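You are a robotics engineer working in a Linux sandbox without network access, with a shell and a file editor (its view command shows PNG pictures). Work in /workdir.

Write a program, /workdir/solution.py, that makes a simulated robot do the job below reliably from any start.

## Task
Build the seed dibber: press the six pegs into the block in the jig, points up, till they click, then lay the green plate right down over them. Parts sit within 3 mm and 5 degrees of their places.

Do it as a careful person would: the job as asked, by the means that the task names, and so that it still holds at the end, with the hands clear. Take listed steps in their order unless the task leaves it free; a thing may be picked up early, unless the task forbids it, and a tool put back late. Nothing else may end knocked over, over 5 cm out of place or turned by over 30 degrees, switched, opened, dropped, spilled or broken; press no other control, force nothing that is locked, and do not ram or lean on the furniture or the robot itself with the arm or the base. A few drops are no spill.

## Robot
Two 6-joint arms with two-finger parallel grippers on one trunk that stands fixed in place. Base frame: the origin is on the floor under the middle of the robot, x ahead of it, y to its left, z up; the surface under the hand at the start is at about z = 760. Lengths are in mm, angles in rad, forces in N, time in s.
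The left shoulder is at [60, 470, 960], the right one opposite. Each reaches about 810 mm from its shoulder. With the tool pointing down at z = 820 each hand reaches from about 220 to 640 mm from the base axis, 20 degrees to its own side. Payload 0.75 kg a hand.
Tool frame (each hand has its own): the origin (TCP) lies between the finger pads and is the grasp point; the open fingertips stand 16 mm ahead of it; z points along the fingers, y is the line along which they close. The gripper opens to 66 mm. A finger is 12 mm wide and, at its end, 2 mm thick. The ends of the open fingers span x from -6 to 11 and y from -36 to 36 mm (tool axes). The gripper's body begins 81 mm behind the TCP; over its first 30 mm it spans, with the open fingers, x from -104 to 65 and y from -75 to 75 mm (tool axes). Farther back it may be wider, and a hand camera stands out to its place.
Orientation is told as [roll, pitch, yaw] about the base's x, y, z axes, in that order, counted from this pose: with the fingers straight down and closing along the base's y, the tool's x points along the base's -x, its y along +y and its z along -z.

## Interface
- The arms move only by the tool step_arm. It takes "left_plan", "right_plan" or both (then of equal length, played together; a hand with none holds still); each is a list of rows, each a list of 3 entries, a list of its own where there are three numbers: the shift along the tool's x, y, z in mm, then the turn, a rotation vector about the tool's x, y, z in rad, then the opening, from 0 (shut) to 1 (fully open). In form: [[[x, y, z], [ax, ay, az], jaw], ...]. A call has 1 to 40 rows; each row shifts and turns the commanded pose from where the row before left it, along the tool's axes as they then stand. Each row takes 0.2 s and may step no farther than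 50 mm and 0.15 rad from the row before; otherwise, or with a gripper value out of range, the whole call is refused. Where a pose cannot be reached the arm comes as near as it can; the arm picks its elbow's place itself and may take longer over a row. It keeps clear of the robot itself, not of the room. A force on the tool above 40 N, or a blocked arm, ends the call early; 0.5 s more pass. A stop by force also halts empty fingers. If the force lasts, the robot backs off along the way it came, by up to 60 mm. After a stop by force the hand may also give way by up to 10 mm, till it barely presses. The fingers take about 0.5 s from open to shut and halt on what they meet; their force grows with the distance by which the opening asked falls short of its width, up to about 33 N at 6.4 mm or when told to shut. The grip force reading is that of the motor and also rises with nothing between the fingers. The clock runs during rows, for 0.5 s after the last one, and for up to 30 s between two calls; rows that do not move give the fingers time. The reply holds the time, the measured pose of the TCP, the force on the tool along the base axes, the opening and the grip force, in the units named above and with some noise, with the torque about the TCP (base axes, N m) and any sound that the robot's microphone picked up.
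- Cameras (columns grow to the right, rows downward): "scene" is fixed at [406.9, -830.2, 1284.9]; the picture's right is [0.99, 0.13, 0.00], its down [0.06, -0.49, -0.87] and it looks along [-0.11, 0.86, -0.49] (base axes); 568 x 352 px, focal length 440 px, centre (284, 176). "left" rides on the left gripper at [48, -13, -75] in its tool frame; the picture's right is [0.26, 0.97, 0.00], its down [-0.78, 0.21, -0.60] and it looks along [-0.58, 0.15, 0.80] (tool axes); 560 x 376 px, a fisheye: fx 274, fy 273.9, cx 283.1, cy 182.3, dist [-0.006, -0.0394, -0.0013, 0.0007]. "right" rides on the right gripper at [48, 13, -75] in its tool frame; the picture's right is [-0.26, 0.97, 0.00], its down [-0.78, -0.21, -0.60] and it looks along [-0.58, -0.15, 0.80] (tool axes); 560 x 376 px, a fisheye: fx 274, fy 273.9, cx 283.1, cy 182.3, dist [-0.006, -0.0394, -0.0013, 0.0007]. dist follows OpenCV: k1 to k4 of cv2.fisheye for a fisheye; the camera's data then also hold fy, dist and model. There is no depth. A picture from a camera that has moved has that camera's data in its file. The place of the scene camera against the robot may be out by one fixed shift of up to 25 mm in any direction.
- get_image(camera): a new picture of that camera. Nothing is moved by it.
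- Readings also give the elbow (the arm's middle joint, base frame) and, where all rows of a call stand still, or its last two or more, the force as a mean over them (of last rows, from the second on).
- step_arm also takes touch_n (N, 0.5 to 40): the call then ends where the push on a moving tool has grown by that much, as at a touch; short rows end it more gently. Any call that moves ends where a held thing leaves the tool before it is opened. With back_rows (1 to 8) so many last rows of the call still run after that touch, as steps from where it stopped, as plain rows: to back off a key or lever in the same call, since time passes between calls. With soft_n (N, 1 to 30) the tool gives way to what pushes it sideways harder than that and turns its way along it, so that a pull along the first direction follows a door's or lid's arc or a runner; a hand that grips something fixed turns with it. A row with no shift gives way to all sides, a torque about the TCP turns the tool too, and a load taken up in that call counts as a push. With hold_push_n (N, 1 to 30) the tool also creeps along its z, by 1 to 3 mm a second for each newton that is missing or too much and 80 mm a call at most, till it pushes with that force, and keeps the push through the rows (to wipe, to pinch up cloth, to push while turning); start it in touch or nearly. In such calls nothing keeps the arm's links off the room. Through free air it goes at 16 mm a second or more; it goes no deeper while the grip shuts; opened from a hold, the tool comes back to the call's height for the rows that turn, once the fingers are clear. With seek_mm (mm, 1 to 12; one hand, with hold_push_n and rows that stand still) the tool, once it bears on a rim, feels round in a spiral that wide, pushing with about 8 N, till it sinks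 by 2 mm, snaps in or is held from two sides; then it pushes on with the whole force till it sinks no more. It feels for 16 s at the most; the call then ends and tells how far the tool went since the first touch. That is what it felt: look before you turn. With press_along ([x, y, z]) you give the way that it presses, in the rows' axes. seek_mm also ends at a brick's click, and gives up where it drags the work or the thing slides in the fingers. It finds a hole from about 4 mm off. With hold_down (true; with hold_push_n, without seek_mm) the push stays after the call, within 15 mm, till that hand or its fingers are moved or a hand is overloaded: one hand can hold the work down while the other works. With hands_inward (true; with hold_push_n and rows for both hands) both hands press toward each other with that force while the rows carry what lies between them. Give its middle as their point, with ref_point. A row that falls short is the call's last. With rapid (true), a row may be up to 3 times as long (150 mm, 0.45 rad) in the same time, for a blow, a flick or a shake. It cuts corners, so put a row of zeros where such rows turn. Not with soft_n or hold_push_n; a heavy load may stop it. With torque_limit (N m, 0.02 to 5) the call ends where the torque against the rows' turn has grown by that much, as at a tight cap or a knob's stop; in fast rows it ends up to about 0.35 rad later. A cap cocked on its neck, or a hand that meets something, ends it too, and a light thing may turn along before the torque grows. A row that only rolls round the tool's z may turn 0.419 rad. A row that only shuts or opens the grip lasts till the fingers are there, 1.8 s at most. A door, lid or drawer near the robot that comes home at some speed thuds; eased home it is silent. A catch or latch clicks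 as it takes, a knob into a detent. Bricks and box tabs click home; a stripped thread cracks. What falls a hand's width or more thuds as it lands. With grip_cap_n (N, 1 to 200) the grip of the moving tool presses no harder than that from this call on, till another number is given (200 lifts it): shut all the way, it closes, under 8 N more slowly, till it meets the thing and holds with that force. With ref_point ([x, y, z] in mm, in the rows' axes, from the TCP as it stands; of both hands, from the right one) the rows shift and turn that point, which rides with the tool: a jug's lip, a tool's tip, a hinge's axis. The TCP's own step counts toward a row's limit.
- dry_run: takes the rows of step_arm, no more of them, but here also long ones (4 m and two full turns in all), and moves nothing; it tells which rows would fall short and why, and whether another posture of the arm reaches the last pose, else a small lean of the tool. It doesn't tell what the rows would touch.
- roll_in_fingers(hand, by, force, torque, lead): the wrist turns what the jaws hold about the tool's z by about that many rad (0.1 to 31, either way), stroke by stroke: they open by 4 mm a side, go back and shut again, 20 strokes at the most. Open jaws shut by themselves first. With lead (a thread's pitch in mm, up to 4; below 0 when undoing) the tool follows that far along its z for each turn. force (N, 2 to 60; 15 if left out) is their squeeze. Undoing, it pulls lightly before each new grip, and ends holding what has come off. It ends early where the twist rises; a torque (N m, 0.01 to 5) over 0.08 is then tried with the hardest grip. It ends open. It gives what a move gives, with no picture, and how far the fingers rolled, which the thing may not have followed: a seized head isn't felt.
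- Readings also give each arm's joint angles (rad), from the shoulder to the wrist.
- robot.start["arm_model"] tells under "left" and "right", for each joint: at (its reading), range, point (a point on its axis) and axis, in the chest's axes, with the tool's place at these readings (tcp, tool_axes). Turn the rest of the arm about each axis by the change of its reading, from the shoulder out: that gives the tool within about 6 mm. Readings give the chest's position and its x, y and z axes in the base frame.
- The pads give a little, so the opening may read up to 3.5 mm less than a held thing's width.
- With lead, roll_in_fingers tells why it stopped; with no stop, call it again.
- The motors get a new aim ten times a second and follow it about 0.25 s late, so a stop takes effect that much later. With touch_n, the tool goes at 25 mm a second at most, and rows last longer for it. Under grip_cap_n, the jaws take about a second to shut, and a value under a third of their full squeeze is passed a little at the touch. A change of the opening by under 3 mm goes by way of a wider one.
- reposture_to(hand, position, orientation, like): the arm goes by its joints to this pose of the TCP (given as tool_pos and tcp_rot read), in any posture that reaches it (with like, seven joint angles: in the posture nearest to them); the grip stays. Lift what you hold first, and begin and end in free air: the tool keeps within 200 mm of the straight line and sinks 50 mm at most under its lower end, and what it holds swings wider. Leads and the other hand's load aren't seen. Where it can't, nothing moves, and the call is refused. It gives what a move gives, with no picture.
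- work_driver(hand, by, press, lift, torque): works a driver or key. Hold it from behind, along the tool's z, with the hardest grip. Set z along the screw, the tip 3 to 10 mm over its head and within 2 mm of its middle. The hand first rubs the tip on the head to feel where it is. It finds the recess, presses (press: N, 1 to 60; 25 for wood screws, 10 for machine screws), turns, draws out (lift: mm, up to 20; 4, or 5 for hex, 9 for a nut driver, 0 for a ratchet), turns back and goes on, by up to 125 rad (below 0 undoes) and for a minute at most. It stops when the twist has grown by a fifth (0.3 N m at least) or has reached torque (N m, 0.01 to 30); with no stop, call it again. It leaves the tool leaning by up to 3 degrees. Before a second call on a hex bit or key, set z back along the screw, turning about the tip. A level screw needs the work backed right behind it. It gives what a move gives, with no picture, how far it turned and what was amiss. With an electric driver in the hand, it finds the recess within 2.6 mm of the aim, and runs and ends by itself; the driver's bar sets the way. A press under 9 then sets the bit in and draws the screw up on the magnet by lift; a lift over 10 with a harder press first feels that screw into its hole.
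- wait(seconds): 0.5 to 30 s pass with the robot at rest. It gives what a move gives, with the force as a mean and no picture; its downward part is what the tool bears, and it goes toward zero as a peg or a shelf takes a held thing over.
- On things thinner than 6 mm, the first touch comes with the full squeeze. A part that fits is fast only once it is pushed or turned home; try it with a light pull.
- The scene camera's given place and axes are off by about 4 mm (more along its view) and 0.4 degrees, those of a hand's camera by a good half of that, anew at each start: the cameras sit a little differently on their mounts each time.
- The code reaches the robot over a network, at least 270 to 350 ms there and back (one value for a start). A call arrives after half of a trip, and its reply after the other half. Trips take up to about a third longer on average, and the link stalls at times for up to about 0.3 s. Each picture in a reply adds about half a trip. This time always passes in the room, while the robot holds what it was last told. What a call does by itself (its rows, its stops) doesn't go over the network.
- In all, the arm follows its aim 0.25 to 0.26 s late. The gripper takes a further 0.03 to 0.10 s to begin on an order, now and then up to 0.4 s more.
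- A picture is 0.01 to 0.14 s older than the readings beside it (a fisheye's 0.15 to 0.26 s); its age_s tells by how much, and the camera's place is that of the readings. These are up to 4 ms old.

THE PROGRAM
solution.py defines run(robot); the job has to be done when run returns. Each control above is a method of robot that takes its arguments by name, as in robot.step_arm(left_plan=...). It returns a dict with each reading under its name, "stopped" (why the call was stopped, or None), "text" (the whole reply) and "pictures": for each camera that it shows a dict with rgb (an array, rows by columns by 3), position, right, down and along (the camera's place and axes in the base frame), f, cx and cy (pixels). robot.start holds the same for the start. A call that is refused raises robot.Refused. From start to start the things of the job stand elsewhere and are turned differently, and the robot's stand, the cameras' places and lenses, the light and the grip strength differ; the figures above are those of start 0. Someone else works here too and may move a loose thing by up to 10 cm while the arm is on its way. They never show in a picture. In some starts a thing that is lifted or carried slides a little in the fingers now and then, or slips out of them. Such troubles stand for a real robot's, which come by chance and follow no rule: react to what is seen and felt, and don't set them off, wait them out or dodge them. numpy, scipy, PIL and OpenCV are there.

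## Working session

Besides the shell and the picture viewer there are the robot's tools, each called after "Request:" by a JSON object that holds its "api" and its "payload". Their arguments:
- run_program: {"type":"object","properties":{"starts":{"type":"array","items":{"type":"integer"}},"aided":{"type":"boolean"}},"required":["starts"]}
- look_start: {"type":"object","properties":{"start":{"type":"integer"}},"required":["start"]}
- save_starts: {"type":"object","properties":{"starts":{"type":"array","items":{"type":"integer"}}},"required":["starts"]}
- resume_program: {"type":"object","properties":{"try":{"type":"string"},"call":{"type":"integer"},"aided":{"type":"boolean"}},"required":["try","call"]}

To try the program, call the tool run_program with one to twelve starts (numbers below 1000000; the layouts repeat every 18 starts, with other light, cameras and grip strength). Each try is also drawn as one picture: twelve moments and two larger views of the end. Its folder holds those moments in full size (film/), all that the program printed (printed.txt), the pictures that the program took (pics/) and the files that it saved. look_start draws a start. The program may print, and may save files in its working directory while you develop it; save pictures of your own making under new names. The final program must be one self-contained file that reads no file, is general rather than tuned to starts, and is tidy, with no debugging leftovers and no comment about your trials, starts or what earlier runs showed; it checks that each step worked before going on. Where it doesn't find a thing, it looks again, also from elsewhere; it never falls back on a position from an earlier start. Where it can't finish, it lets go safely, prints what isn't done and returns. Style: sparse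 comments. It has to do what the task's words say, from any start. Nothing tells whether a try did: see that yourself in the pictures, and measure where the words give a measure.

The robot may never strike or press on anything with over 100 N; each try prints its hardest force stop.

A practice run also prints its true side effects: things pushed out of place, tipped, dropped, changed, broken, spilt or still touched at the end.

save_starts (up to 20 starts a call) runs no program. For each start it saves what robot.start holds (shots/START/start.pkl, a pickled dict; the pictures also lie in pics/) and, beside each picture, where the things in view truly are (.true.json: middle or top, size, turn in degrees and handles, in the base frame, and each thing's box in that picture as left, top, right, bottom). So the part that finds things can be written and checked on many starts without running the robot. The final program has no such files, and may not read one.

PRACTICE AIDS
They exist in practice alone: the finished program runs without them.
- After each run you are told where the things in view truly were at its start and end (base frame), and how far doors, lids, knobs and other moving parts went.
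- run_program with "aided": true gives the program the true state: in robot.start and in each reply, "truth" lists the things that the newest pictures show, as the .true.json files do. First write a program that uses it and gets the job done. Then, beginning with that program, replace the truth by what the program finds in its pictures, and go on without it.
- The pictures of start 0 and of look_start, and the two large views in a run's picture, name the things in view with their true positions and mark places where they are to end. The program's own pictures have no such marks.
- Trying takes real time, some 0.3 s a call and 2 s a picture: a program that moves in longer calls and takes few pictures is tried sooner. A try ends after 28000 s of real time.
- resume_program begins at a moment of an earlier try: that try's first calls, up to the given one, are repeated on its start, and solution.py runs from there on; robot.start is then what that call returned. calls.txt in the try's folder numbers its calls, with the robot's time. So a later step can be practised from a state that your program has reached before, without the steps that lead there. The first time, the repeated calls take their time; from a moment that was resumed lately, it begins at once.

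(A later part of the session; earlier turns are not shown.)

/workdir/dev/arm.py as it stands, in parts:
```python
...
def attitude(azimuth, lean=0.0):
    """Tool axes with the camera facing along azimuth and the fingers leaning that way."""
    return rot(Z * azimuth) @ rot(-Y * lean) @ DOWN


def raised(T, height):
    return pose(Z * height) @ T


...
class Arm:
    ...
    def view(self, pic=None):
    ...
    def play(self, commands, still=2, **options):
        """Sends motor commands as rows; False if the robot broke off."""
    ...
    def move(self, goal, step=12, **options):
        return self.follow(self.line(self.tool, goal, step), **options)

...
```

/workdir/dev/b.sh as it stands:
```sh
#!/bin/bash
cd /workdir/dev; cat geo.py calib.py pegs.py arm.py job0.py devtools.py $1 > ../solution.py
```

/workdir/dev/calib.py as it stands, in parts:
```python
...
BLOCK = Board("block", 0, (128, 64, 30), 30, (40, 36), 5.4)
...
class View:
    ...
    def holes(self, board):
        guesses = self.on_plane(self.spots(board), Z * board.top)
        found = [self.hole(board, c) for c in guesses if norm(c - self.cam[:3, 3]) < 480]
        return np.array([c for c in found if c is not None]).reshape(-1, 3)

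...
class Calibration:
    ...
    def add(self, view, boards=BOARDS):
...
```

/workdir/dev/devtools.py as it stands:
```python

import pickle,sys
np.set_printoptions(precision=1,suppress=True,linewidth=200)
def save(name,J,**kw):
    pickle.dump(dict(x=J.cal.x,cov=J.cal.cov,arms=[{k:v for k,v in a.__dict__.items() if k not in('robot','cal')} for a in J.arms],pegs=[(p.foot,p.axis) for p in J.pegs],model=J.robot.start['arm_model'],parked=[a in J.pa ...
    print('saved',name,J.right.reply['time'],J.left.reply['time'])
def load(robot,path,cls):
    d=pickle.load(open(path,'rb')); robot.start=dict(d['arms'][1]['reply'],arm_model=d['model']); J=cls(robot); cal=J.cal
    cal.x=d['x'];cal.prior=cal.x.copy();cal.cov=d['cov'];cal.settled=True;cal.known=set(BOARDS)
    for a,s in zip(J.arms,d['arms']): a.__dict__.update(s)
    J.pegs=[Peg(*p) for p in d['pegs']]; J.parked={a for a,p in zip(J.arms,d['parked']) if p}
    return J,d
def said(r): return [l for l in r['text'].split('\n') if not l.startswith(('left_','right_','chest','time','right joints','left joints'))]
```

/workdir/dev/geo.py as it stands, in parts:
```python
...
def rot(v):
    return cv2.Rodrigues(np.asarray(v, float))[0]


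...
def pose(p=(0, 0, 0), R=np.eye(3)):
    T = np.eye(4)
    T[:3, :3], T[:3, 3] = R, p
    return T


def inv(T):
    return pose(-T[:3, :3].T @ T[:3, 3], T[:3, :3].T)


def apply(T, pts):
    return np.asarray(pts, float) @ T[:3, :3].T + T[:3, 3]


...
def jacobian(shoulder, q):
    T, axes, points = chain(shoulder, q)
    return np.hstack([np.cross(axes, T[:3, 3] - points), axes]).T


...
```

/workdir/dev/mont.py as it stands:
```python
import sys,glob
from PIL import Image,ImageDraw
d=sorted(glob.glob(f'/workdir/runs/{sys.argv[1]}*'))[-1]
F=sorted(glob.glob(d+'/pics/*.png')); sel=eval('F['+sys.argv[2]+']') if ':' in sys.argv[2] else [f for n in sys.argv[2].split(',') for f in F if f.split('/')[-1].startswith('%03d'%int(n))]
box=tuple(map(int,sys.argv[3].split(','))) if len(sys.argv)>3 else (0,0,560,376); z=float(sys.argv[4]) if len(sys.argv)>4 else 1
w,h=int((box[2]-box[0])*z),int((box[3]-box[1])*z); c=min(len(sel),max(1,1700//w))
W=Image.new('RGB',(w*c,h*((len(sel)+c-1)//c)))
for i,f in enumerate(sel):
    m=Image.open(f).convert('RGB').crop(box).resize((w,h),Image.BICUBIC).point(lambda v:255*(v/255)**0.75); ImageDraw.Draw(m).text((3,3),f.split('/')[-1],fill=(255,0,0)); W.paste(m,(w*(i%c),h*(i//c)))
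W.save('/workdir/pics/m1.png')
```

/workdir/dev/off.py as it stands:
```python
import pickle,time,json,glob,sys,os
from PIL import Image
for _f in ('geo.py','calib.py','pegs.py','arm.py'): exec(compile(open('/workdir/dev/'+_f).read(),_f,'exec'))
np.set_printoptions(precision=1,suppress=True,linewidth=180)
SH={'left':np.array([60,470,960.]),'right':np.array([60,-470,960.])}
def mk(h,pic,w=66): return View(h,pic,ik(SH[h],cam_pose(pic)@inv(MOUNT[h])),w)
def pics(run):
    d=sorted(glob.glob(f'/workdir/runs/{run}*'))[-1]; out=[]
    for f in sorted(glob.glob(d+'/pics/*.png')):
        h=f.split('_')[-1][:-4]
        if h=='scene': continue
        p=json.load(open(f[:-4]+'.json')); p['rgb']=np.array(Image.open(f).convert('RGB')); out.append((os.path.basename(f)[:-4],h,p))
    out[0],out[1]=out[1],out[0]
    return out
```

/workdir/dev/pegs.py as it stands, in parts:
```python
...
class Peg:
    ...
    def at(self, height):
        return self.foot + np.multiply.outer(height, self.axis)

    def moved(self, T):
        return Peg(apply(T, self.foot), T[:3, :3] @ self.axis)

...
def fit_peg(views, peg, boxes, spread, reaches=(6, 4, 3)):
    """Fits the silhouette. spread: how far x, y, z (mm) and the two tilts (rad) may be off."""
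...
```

Request:
{"api": "resume_program", "payload": {"try": "runs/010_start11", "call": 40}}

```text
start 11: the program ran to its end; ended at 137 s after 25 calls; force stops 0; side effects: none; picture: runs/012_start11/film.png
truly, at the start (base frame, mm): depth plate middle [313.0, -223.0, 783.0], turned -103.0 degrees; dibber peg middle [243.0, 92.0, 786.0], turned 72.0 degrees; dibber peg middle [376.0, 120.0, 800.0], turned -79.0 degrees; dibber peg middle [418.0, 128.0, 800.0], turned -79.0 degrees; dibber peg middle [331.0, 14.0, 786.0], turned -96.0 degrees; dibber peg middle [358.0, -24.0, 786.0], turned 30.0 degrees; dibber peg middle [414.0, 17.0, 786.0], turned 84.0 degrees; peg rack middle [380.0, 99.0, 773.0], turned -79.0 degrees; dibber block middle [415.0, -100.0, 778.0], turned -90.0 degrees; ink pad lid middle [555.0, 17.0, 762.0], turned to 180.0 degrees (shut 0.0, open 180.0); mount board card middle [565.0, 140.0, 761.0], turned -87.0 degrees; ink pad middle [555.0, -57.0, 766.0], turned 0.0 degrees; plate rest middle [313.0, -223.0, 769.0], turned -103.0 degrees; rubber stamp middle [550.0, -150.0, 799.0], turned -90.0 degrees; front bottom slat middle [680.0, -60.0, 813.0], turned -90.0 degrees
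truly, at the end (base frame, mm): depth plate middle [313.0, -223.0, 783.0], turned -103.0 degrees; dibber peg middle [243.0, 92.0, 786.0], turned 72.0 degrees; dibber peg middle [376.0, 120.0, 800.0], turned -79.0 degrees; dibber peg middle [418.0, 128.0, 800.0], turned -79.0 degrees; dibber peg middle [331.0, 14.0, 786.0], turned -96.0 degrees; dibber peg middle [396.0, -100.0, 804.0], turned 30.0 degrees; dibber peg middle [414.0, 17.0, 786.0], turned 84.0 degrees; dibber block middle [415.0, -99.0, 778.0], turned -90.0 degrees; plate rest middle [313.0, -223.0, 769.0], turned -103.0 degrees; rubber stamp middle [550.0, -150.0, 799.0], turned -90.0 degrees; ink pad middle [555.0, -57.0, 766.0], turned 0.0 degrees; peg rack middle [380.0, 99.0, 773.0], turned -79.0 degrees; ink pad lid middle [555.0, 17.0, 762.0], turned to 180.0 degrees (shut 0.0, open 180.0); blunt pencil middle [580.0, -278.0, 763.0], turned -86.0 degrees; blunt pencil middle [610.0, -278.0, 763.0], turned -93.0 degrees; front bottom slat middle [680.0, -60.0, 813.0], turned -90.0 degrees
truly, parts that move: ink pad lid turns from 0 (shut) to 180 (open) degrees: 180 at the start, 180 to 180 on the way, 180 at the end
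in [ 1.2  0.5 -3.8] [ 0.1  0.1 -0.4] [0.1 0.2 5.3] 13.6 24.5 []
3 [ 1.   0.2 -6.6] [ 0.3 -0.2 -0.3] [1.2 1.2 7.5] 13.6 24.6 []
6 [ 0.9  0.1 -7. ] [ 0.3 -0.2 -0.3] [1.3 2.2 9.5] 13.6 25.1 []
9 [ 0.7  0.  -7.8] [ 0.4  0.  -0.4] [ 1.7  1.7 11.3] 13.6 25.2 []
0 [ 0.2 -0.9 -7.9] [ 0.2  0.1 -0.4] [-2.  -2.3  2.9] 13.6 25.3 []
   peg [-0.5  0.3 -6.6] [-1.9 -1.3 45.4] 46
   peg [-0.2  0.1 -6.9] [-1.  -1.1 45.1] 49
cone [-3.6 -2.6  7.7] [-0.5  0.6  0.2] [-4.  -5.1  0.1] 13.2 25.1 []
   peg [-0.1  0.  -7.3] [-2.8  1.2 44.6] 30
4 [-3.3 -2.3  7.6] [-0.4  0.5  0.2] [-1.6 -2.2  6.1] 13.2 25.2 []
8 [-3.3 -2.3  7.6] [-0.4  0.5  0.2] [-3.5 -4.6  8.7] 13.2 24.4 []
12 [-3.2 -1.8  7. ] [-0.3  0.6  0. ] [ 2.   1.2 12.7] 13.2 24.7 []
16 [-3.7 -2.7  3.3] [-0.5  0.8 -0. ] [ 2.   0.6 12.1] 13.2 24.9 ['heard: snap']
20 [-3.9 -2.8  3. ] [-0.5  0.9 -0. ] [ 5.8  4.6 19.2] 13.2 24.6 []
24 [-4.  -2.9  2.9] [-0.5  0.9 -0. ] [ 2.6  0.9 21.5] 13.2 24.7 []
28 [-4.2 -3.1  2.4] [-0.6  0.9 -0.1] [ 6.2  4.2 24.1] 13.7 25.8 []
32 [-6.1 -7.4 -6.5] [-1.4  1.8 -0.4] [ 4.8  1.6 22.3] 11.6 25.3 []
36 [-6.3 -7.6 -6.8] [-1.5  1.7 -0.7] [ 8.2  5.2 28.6] 11.6 25.1 []
   peg [-0.7 -0.1 -9.5] [-3.2 -2.  42.5] 23
0 [-5.9 -7.3 -4.9] [-1.7  1.6 -0.4] [-4.3 -5.7  0.2] 11.6 25.3 []
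   peg [ -0.1   0.1 -10.8] [-1.7 -0.9 41.2] 47
```

```bash
cd /workdir/dev; python3 mont.py 012 -5: 180,90,400,260 2.4; cat > t6.py <<'EOF'
exec(open('off.py').read())
np.set_printoptions(precision=2)
L=pickle.load(open('../runs/012_start11/L.pkl','rb'))
D=np.array([c-q for c,q,f,t in L]); T=np.array([jacobian(SH['right'],q).T@np.r_[f,np.array(t)*1000] for c,q,f,t in L])/1000
for d,t in zip(D,T): print(d*1000,t)
for j in range(6): p=np.polyfit(D[:,j],-T[:,j],1); print(j,p,np.std(np.polyval(p,D[:,j])+T[:,j]))
EOF
python3 t6.py
```

```text
[  0.48   2.9   26.23  -1.5  -15.02  -1.96] [ 0.07 -2.5  -1.27 -0.01  0.17 -0.02]
[-0.13 11.29 22.05  1.21 -3.64 -1.65] [-0.07 -4.08 -2.6   0.   -0.37  0.03]
[-0.15 16.79 24.45  2.12 -2.39 -1.69] [ 0.23 -5.1  -3.32  0.08 -0.46  0.03]
[ 1.2  20.21 28.98 -1.29 -3.49 -0.34] [-0.05 -6.17 -3.93 -0.12 -0.58 -0.02]
[ 1.55  2.53 15.33 -3.72 -2.62 -0.09] [-0.04 -1.21  0.07 -0.02  0.43  0.01]
[ 2.04  1.74  5.26 -0.31 -5.49  3.85] [-0.2   0.74  2.05 -0.1   1.23 -0.05]
[ 2.08 10.64 11.08  0.81 -5.91  4.33] [-0.16 -2.63 -0.66 -0.05  0.64  0.03]
[ 2.08 18.25 15.86  2.06 -6.    4.33] [-0.27 -3.77 -0.61 -0.06  0.98  0.03]
[ 2.4  24.04 21.85  1.01 -4.66  3.6 ] [-0.34 -6.6  -4.08 -0.23 -0.35  0.01]
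[ 2.68 25.86 23.67  2.76 -0.99  2.62] [-0.57 -6.53 -4.03 -0.28 -0.53 -0.01]
[ 3.31 33.56 27.19  1.83 -0.05  4.15] [ -0.56 -10.49  -7.42  -0.3   -1.3   -0.02]
[ 3.29 41.47 31.04  3.09  0.49  4.13] [ -0.69 -11.3   -6.73  -0.25  -0.63   0.03]
[ 2.82 47.95 36.05  5.57 -0.63  1.14] [ -0.93 -13.    -8.78  -0.41  -1.33   0.02]
[ 6.78 41.43 33.67  4.42 -0.68  2.06] [ -1.24 -11.93  -7.49  -0.58  -0.95   0.03]
[ 6.04 49.51 36.44  7.61  0.88 -4.51] [ -1.32 -15.56 -10.58  -0.51  -1.69   0.03]
[  4.31 -18.03  -1.62   1.76  -5.05  -3.41] [-0.39  0.92  2.33 -0.03  1.4   0.08]
0 [210.07  -0.13] 0.18611648914909357
1 [255.44   0.93] 1.218727799148075
2 [322.72  -3.64] 1.5110630193982757
3 [51.77  0.09] 0.13029506650051273
4 [144.25   0.71] 0.7236145471197306
5 [ 3.28 -0.02] 0.028053461683462122
```

View /workdir/pics/m1.png

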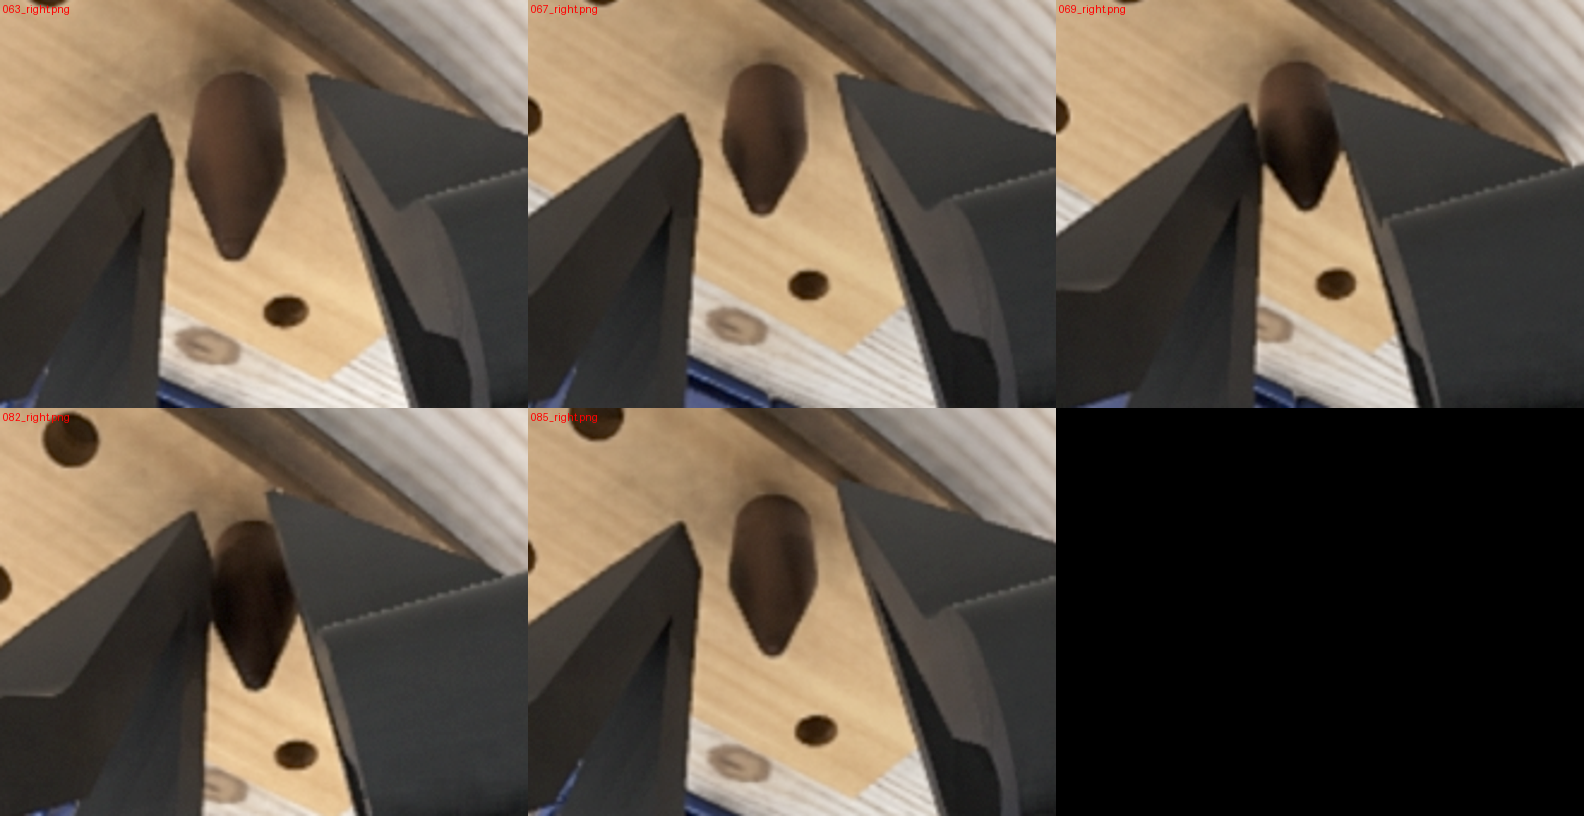

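```bash
cd /workdir/dev; cat > exp7.py <<'EOF'
def run(robot):
    J,d=load(robot,'/workdir/runs/010_start11/s2.pkl',Bench); cal,R,boxes=J.cal,J.right,J.boxes
    L=[]
    def rep(t): L.append((t,R.reply['time'],R.command.copy(),R.q.copy(),R.force))
    R.move(raised(R.tool,50)); print(R.lag.T*1000)
    c0=R.q+R.lag[:,0]; A=np.array([6,28,14,8,9,8])/1000
    for u in np.r_[np.linspace(-.8,.4,4),np.linspace(.5,1,11),np.linspace(.6,-.4,4),np.linspace(-.5,-1,11)]:
        R.play([c0+A*u],0); rep('ramp')
    for i in range(3): R.play([],10); rep('wait')
    for hold in (1,2):
      for k,off in enumerate((0,1,2,-1,-3)):
        c=c0+off/1000
        R.play([c+A*a*(-1)**i for i,a in enumerate(np.linspace(1,.3,12)) for _ in range(hold)]+[c],1); rep('dith%d'%hold)
    for l in L: print(l[0],l[1],(l[2]-c0)*1000,(l[3]-c0)*1000,l[4])
EOF
./b.sh exp7.py
```

```text
(no output)
```

Request:
{"api": "resume_program", "payload": {"try": "runs/010_start11", "call": 40}}

```text
start 11: the program ran to its end; ended at 181 s after 44 calls; force stops 0; side effects: dib peg4 is still touched; picture: runs/013_start11/film.png
truly, at the start (base frame, mm): depth plate middle [313.0, -223.0, 783.0], turned -103.0 degrees; dibber peg middle [243.0, 92.0, 786.0], turned 72.0 degrees; dibber peg middle [376.0, 120.0, 800.0], turned -79.0 degrees; dibber peg middle [418.0, 128.0, 800.0], turned -79.0 degrees; dibber peg middle [331.0, 14.0, 786.0], turned -96.0 degrees; dibber peg middle [358.0, -24.0, 786.0], turned 30.0 degrees; dibber peg middle [414.0, 17.0, 786.0], turned 84.0 degrees; peg rack middle [380.0, 99.0, 773.0], turned -79.0 degrees; dibber block middle [415.0, -100.0, 778.0], turned -90.0 degrees; ink pad lid middle [555.0, 17.0, 762.0], turned to 180.0 degrees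 (shut 0.0, open 180.0); mount board card middle [565.0, 140.0, 761.0], turned -87.0 degrees; ink pad middle [555.0, -57.0, 766.0], turned 0.0 degrees; plate rest middle [313.0, -223.0, 769.0], turned -103.0 degrees; rubber stamp middle [550.0, -150.0, 799.0], turned -90.0 degrees; front bottom slat middle [680.0, -60.0, 813.0], turned -90.0 degrees
truly, at the end (base frame, mm): depth plate middle [313.0, -223.0, 783.0], turned -103.0 degrees; dibber peg middle [243.0, 92.0, 786.0], turned 72.0 degrees; dibber peg middle [376.0, 120.0, 800.0], turned -79.0 degrees; dibber peg middle [418.0, 128.0, 800.0], turned -79.0 degrees; dibber peg middle [331.0, 14.0, 786.0], turned -96.0 degrees; dibber peg middle [398.0, -100.0, 869.0], turned 30.0 degrees; dibber peg middle [414.0, 17.0, 786.0], turned 84.0 degrees; dibber block middle [415.0, -100.0, 778.0], turned -90.0 degrees; rubber stamp middle [550.0, -150.0, 799.0], turned -90.0 degrees; plate rest middle [313.0, -223.0, 769.0], turned -103.0 degrees; ink pad middle [555.0, -57.0, 766.0], turned 0.0 degrees; ink pad lid middle [555.0, 17.0, 762.0], turned to 180.0 degrees (shut 0.0, open 180.0); peg rack middle [380.0, 99.0, 773.0], turned -79.0 degrees; blunt pencil middle [580.0, -278.0, 763.0], turned -86.0 degrees; front bottom slat middle [680.0, -60.0, 813.0], turned -90.0 degrees; front right nail middle [680.0, -181.0, 829.0], slid to 0.0 (shut 0.0, open 20.0)
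truly, parts that move: ink pad lid turns from 0 (shut) to 180 (open) degrees: 180 at the start, 180 to 180 on the way, 180 at the end; front right nail slides from 0 (shut) to 20 (open) mm: 0 at the start, 0 to 0 on the way, 0 at the end
6 -1.7]
ramp 112.4 [-0.4 -1.9 -0.9 -0.5 -0.6 -0.5] [ 0.4 26.7 -6.8  2.4  8.2 -1.4] [-2.5 -1.9 -1.7]
ramp 113.4 [ -2.4 -11.2  -5.6  -3.2  -3.6  -3.2] [ 0.2 26.3 -7.7  1.   1.4 -1.1] [-1.9 -1.2 -2.8]
ramp 114.4 [ -3.  -14.   -7.   -4.   -4.5  -4. ] [ -1.7  24.2 -12.5  -0.3  -1.9  -2.5] [ 0.2  0.  -3.1]
ramp 115.4 [ -3.3 -15.4  -7.7  -4.4  -5.   -4.4] [ -1.8  23.9 -14.8  -0.3   0.8  -2.7] [-1.1 -0.7 -2.5]
ramp 116.3 [ -3.6 -16.8  -8.4  -4.8  -5.4  -4.8] [ -1.5  23.4 -16.4  -2.3   1.7  -1.7] [ 2.3  2.1 -2.6]
ramp 117.3 [ -3.9 -18.2  -9.1  -5.2  -5.8  -5.2] [ -1.8  22.6 -16.8  -2.2   0.9  -2. ] [ 1.5  0.5 -2.5]
ramp 118.3 [ -4.2 -19.6  -9.8  -5.6  -6.3  -5.6] [ -2.8  22.2 -18.2  -1.    1.7  -2.4] [ 0.  -0.1 -2.7]
ramp 119.3 [ -4.5 -21.  -10.5  -6.   -6.8  -6. ] [ -2.7  21.2 -18.9  -0.9   1.4  -2.4] [ 0.5  1.8 -2.5]
ramp 120.3 [ -4.8 -22.4 -11.2  -6.4  -7.2  -6.4] [ -1.8  20.8 -24.8  -3.5   1.6  -0.6] [-1.2 -1.6 -3.4]
ramp 121.3 [ -5.1 -23.8 -11.9  -6.8  -7.6  -6.8] [ -3.3  18.3 -25.6  -2.9  -3.1  -1.2] [ 3.8  5.7 -1.8]
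ramp 122.3 [ -5.4 -25.2 -12.6  -7.2  -8.1  -7.2] [ -4.   18.1 -26.3  -2.9  -2.2  -2. ] [ 2.3  2.9 -3. ]
ramp 123.3 [ -5.7 -26.6 -13.3  -7.6  -8.6  -7.6] [ -4.4  16.6 -24.4  -3.7  -4.7  -2. ] [ 1.7  1.1 -3.3]
ramp 124.3 [ -6. -28. -14.  -8.  -9.  -8.] [ -5.4  10.5 -26.1  -2.8  -6.  -11.3] [ 3.3  4.7 -1.9]
wait 127.1 [ -6. -28. -14.  -8.  -9.  -8.] [ -5.1   9.  -26.2  -4.8  -5.6 -10.3] [ 1.6  1.8 -2. ]
wait 129.9 [ -6. -28. -14.  -8.  -9.  -8.] [ -6.3   6.9 -25.9  -4.6  -5.7 -11.6] [ 2.   2.3 -1.8]
wait 132.7 [ -6. -28. -14.  -8.  -9.  -8.] [ -6.1   5.8 -26.1  -4.4  -6.5 -11.5] [ 1.8  2.2 -1.6]
dith1 136.3 [0. 0. 0. 0. 0. 0.] [  0.6   9.4 -10.6   2.5   3.2  -1.2] [2.1 1.7 1.6]
dith1 139.9 [1. 1. 1. 1. 1. 1.] [ -2.6  14.2 -13.4   4.1   6.4  -4.9] [-0.9 -0.1  0.4]
dith1 143.5 [2. 2. 2. 2. 2. 2.] [ -1.5  19.3 -12.2   4.6   7.1  -3. ] [-2.4 -1.4 -0.5]
dith1 147.1 [-1. -1. -1. -1. -1. -1.] [ -1.6  18.5 -11.2   2.   -0.3  -1.1] [-1.3 -1.6 -1.3]
dith1 150.7 [-3. -3. -3. -3. -3. -3.] [ -4.1  18.1 -16.8   0.3   1.6  -3.1] [-1.9 -1.9 -1.8]
dith2 156.7 [0. 0. 0. 0. 0. 0.] [-2.1 14.3 -5.   2.  -2.2 -3.7] [-1.7 -1.8 -0.4]
dith2 162.7 [1. 1. 1. 1. 1. 1.] [ 0.3 17.4 -7.8  5.1 -1.3 -0.3] [3.6 3.4 0.6]
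dith2 168.7 [2. 2. 2. 2. 2. 2.] [ 2.7 18.  -4.3  4.7 -0.5 -1.7] [ 1.6  0.7 -0.5]
dith2 174.7 [-1. -1. -1. -1. -1. -1.] [ -0.3  20.1 -13.7   0.1  -1.5  -1.3] [ 0.7  2.  -0.5]
dith2 180.7 [-3. -3. -3. -3. -3. -3.] [ -5.1  13.1 -11.1   0.9  -7.1  -6.3] [ 0.4  1.7 -0.9]
```

```bash
cat /workdir/runs/013_start11/printed.txt | head -24
```

```text
[[  0.7 -19.2   7.8   3.7  -0.2   4.4]
 [  2.4  19.8   3.9   2.1   1.2   2.7]]
ramp 95.4 [ -4.8 -22.4 -11.2  -6.4  -7.2  -6.4] [ -3.8  18.1 -14.4  -5.2   0.7  -5.1] [-0.6 -0.7 -2.6]
ramp 96.4 [ -2.4 -11.2  -5.6  -3.2  -3.6  -3.2] [ -3.7  18.2 -16.   -3.7  -2.7  -5.4] [ 0.7  3.1 -1.3]
ramp 97.4 [0. 0. 0. 0. 0. 0.] [ -3.5  17.2 -14.5  -2.2   4.   -5.7] [ 0.8 -1.5 -0.9]
ramp 98.4 [ 2.4 11.2  5.6  3.2  3.6  3.2] [ -0.6  18.5 -14.   -2.5   6.2  -2.8] [2.1 2.6 1.4]
ramp 99.4 [ 3.  14.   7.   4.   4.5  4. ] [ -0.6  18.5 -11.9   6.9   5.8  -1.8] [0.2 1.1 1.2]
ramp 100.5 [ 3.3 15.4  7.7  4.4  5.   4.4] [-0.2 17.6 -5.6  6.7  3.4 -1.3] [2.2 1.7 2.2]
ramp 101.5 [ 3.6 16.8  8.4  4.8  5.4  4.8] [-0.2 18.8 -6.8  6.5  5.3 -1.2] [1.7 2.2 2. ]
ramp 102.5 [ 3.9 18.2  9.1  5.2  5.8  5.2] [-0.1 17.8 -3.8  6.5  3.4 -1.2] [1.3 1.6 1.6]
ramp 103.4 [ 4.2 19.6  9.8  5.6  6.3  5.6] [-0.  18.5 -4.1  6.3  4.9 -2. ] [1.2 1.9 2.9]
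ramp 104.4 [ 4.5 21.  10.5  6.   6.8  6. ] [ 0.7 18.8 -2.8  6.1  6.3 -1.2] [-1.  -1.1  0.9]
ramp 105.4 [ 4.8 22.4 11.2  6.4  7.2  6.4] [ 1.8 20.1 -3.6  6.   7.9 -0.1] [-0.3 -1.5  0.6]
ramp 106.4 [ 5.1 23.8 11.9  6.8  7.6  6.8] [ 2.7 21.9 -4.4  5.9  8.8  1.8] [0.2 0.5 2.8]
ramp 107.4 [ 5.4 25.2 12.6  7.2  8.1  7.2] [ 2.8 21.7 -2.6  5.9  7.2  2. ] [-0.8 -1.2  0.9]
ramp 108.4 [ 5.7 26.6 13.3  7.6  8.6  7.6] [ 2.2 23.5 -1.4  7.7  7.4 -0.2] [-0.2 -1.   0.4]
ramp 109.4 [ 6. 28. 14.  8.  9.  8.] [ 3.2 26.  -1.3  7.4  8.7 -0.1] [2.1 0.8 2.1]
ramp 110.4 [ 3.6 16.8  8.4  4.8  5.4  4.8] [ 2.3 27.5 -2.7  7.2 10.8 -0.9] [-0.2 -0.1  0.6]
ramp 111.4 [1.6 7.5 3.7 2.1 2.4 2.1] [ 2.6 25.2 -0.9  3.2  8.9  0.6] [-2.4 -2.6 -1.7]
ramp 112.4 [-0.4 -1.9 -0.9 -0.5 -0.6 -0.5] [ 0.4 26.7 -6.8  2.4  8.2 -1.4] [-2.5 -1.9 -1.7]
ramp 113.4 [ -2.4 -11.2  -5.6  -3.2  -3.6  -3.2] [ 0.2 26.3 -7.7  1.   1.4 -1.1] [-1.9 -1.2 -2.8]
ramp 114.4 [ -3.  -14.   -7.   -4.   -4.5  -4. ] [ -1.7  24.2 -12.5  -0.3  -1.9  -2.5] [ 0.2  0.  -3.1]
ramp 115.4 [ -3.3 -15.4  -7.7  -4.4  -5.   -4.4] [ -1.8  23.9 -14.8  -0.3   0.8  -2.7] [-1.1 -0.7 -2.5]
ramp 116.3 [ -3.6 -16.8  -8.4  -4.8  -5.4  -4.8] [ -1.5  23.4 -16.4  -2.3   1.7  -1.7] [ 2.3  2.1 -2.6]
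```

```bash
cd /workdir/dev; cat > exp7.py <<'EOF'
def run(robot):
    J,d=load(robot,'/workdir/runs/010_start11/s2.pkl',Bench); cal,R,boxes=J.cal,J.right,J.boxes
    h0=Peg(*d['held']); Q=attitude(0.9)
    def over(z,o=0):
        Rr=rot(np.cross(Q@h0.axis,Z))@Q
        return pose(J.holes(BLOCK)[2]+Z*z+o-Rr@h0.foot,Rr)
    def rep(t): print(t,R.reply['time'],apply(R.tool,h0.foot)-J.holes(BLOCK)[2],R.force,R.opening,said(R.reply),R.reply['stopped'])
    def see():
        v=R.view(); cal.add(v); p=fit_peg([v],h0.moved(v.tool),boxes,(3,3,3,.1,.1)); h=p.moved(inv(v.tool)); print('   peg',p.foot-J.holes(BLOCK)[2],h.at(24),h.axis*57.3,p.support)
    for o in ([2,0,0],[0,-2,0],[-2.5,2.5,0]):
        o=np.array(o)
        R.move(over(25),6); R.move(over(15,o),2); R.move(over(2,o),1.5); rep('hover'); see()
        R.move(over(-8,o),1.5); rep('down')
        R.play([],5,hold_push_n=8,seek_mm=5); rep('seek'); see()
EOF
./b.sh exp7.py
```

```text
(no output)
```

Request:
{"api": "resume_program", "payload": {"try": "runs/010_start11", "call": 40}}

```text
start 11: the program ran to its end; ended at 157 s after 21 calls; force stops 0; side effects: dib block is still touched; dib peg4 is still touched; picture: runs/014_start11/film.png
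truly, at the start (base frame, mm): depth plate middle [313.0, -223.0, 783.0], turned -103.0 degrees; dibber peg middle [243.0, 92.0, 786.0], turned 72.0 degrees; dibber peg middle [376.0, 120.0, 800.0], turned -79.0 degrees; dibber peg middle [418.0, 128.0, 800.0], turned -79.0 degrees; dibber peg middle [331.0, 14.0, 786.0], turned -96.0 degrees; dibber peg middle [358.0, -24.0, 786.0], turned 30.0 degrees; dibber peg middle [414.0, 17.0, 786.0], turned 84.0 degrees; peg rack middle [380.0, 99.0, 773.0], turned -79.0 degrees; dibber block middle [415.0, -100.0, 778.0], turned -90.0 degrees; ink pad lid middle [555.0, 17.0, 762.0], turned to 180.0 degrees (shut 0.0, open 180.0); mount board card middle [565.0, 140.0, 761.0], turned -87.0 degrees; ink pad middle [555.0, -57.0, 766.0], turned 0.0 degrees; plate rest middle [313.0, -223.0, 769.0], turned -103.0 degrees; rubber stamp middle [550.0, -150.0, 799.0], turned -90.0 degrees; front bottom slat middle [680.0, -60.0, 813.0], turned -90.0 degrees
truly, at the end (base frame, mm): depth plate middle [313.0, -223.0, 783.0], turned -103.0 degrees; dibber peg middle [243.0, 92.0, 786.0], turned 72.0 degrees; dibber peg middle [376.0, 120.0, 800.0], turned -79.0 degrees; dibber peg middle [418.0, 128.0, 800.0], turned -79.0 degrees; dibber peg middle [331.0, 14.0, 786.0], turned -96.0 degrees; dibber peg middle [397.0, -100.0, 809.0], turned 31.0 degrees; dibber peg middle [414.0, 17.0, 786.0], turned 84.0 degrees; dibber block middle [416.0, -98.0, 784.0], turned -90.0 degrees; plate rest middle [313.0, -223.0, 769.0], turned -103.0 degrees; rubber stamp middle [550.0, -150.0, 799.0], turned -90.0 degrees; ink pad middle [555.0, -57.0, 766.0], turned 0.0 degrees; ink pad lid middle [555.0, 17.0, 762.0], turned to 180.0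 degrees (shut 0.0, open 180.0); peg rack middle [380.0, 99.0, 773.0], turned -79.0 degrees; blunt pencil middle [580.0, -278.0, 763.0], turned -86.0 degrees; blunt pencil middle [610.0, -278.0, 763.0], turned -93.0 degrees; front bottom slat middle [680.0, -60.0, 813.0], turned -90.0 degrees
truly, parts that move: ink pad lid turns from 0 (shut) to 180 (open) degrees: 180 at the start, 180 to 180 on the way, 180 at the end
hover 99.0 [1.1 0.3 2.1] [1.6 1.6 1.7] 13.6 [] None
   peg [-0.2  0.7  1.6] [3.1 0.1 9.6] [ -1.1  -0.5 -57.3] 21
down 102.1 [ 1.2  0.9 -5.1] [-0.7 -0.9  6.3] 13.6 [] None
seek 112.1 [  2.4   1.9 -11.1] [-0.   1.6  9.6] 13.6 ['the right tool went since the first touch: [1.1, 0.6, -5.4]', 'stopped in row 5 (right hand): it sank and bears again, or is held from two sides; the commanded pose is now the measured one'] stopped in row 5 (right hand): it sank and bears again, or is held from two sides; the commanded pose is now the measured one
   peg [-1.  -0.1 -8. ] [4.4 0.4 6.1] [ -3.1  -0.3 -57.2] 18
hover 120.2 [ 1.8 -1.2  2. ] [0.8 0.7 1.3] 13.6 [] None
   peg [ 1.9 -0.4  5.2] [ 4.  -0.1  5.8] [  4.3   1.6 -57.1] 28
down 123.3 [ 1.7 -0.2 -6.1] [-0.3  0.9  3.4] 13.6 [] None
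seek 128.3 [  1.3   0.3 -11.3] [-1.6  0.   8.7] 13.7 ['the right tool went since the first touch: [0.1, -0.1, -2.5]', 'heard: snap', 'stopped in row 5 (right hand): it sank and bears again, or is held from two sides; the commanded pose is now the measured one'] stopped in row 5 (right hand): it sank and bears again, or is held from two sides; the commanded pose is now the measured one
   peg [  0.6   1.6 -10.8] [ 2.3 -0.1  8.7] [  1.8  -0.8 -57.3] 12
hover 136.2 [-1.9  2.6  1.7] [1.4 1.4 1.3] 13.6 [] None
   peg [-1.2  4.4  5.2] [ 3.8 -0.2  5.9] [  6.3   1.  -56.9] 23
down 139.3 [-0.3  4.  -7.1] [2.1 2.1 2.3] 13.6 [] None
seek 156.9 [  1.6   0.9 -10.5] [-0.5  0.7  8.7] 13.7 ['the right tool went since the first touch: [1.6, -3.7, -2.9]'] None
   peg [ 0.3  1.2 -6.6] [ 3.7 -0.3  5.2] [  4.1   0.  -57.2] 18
```

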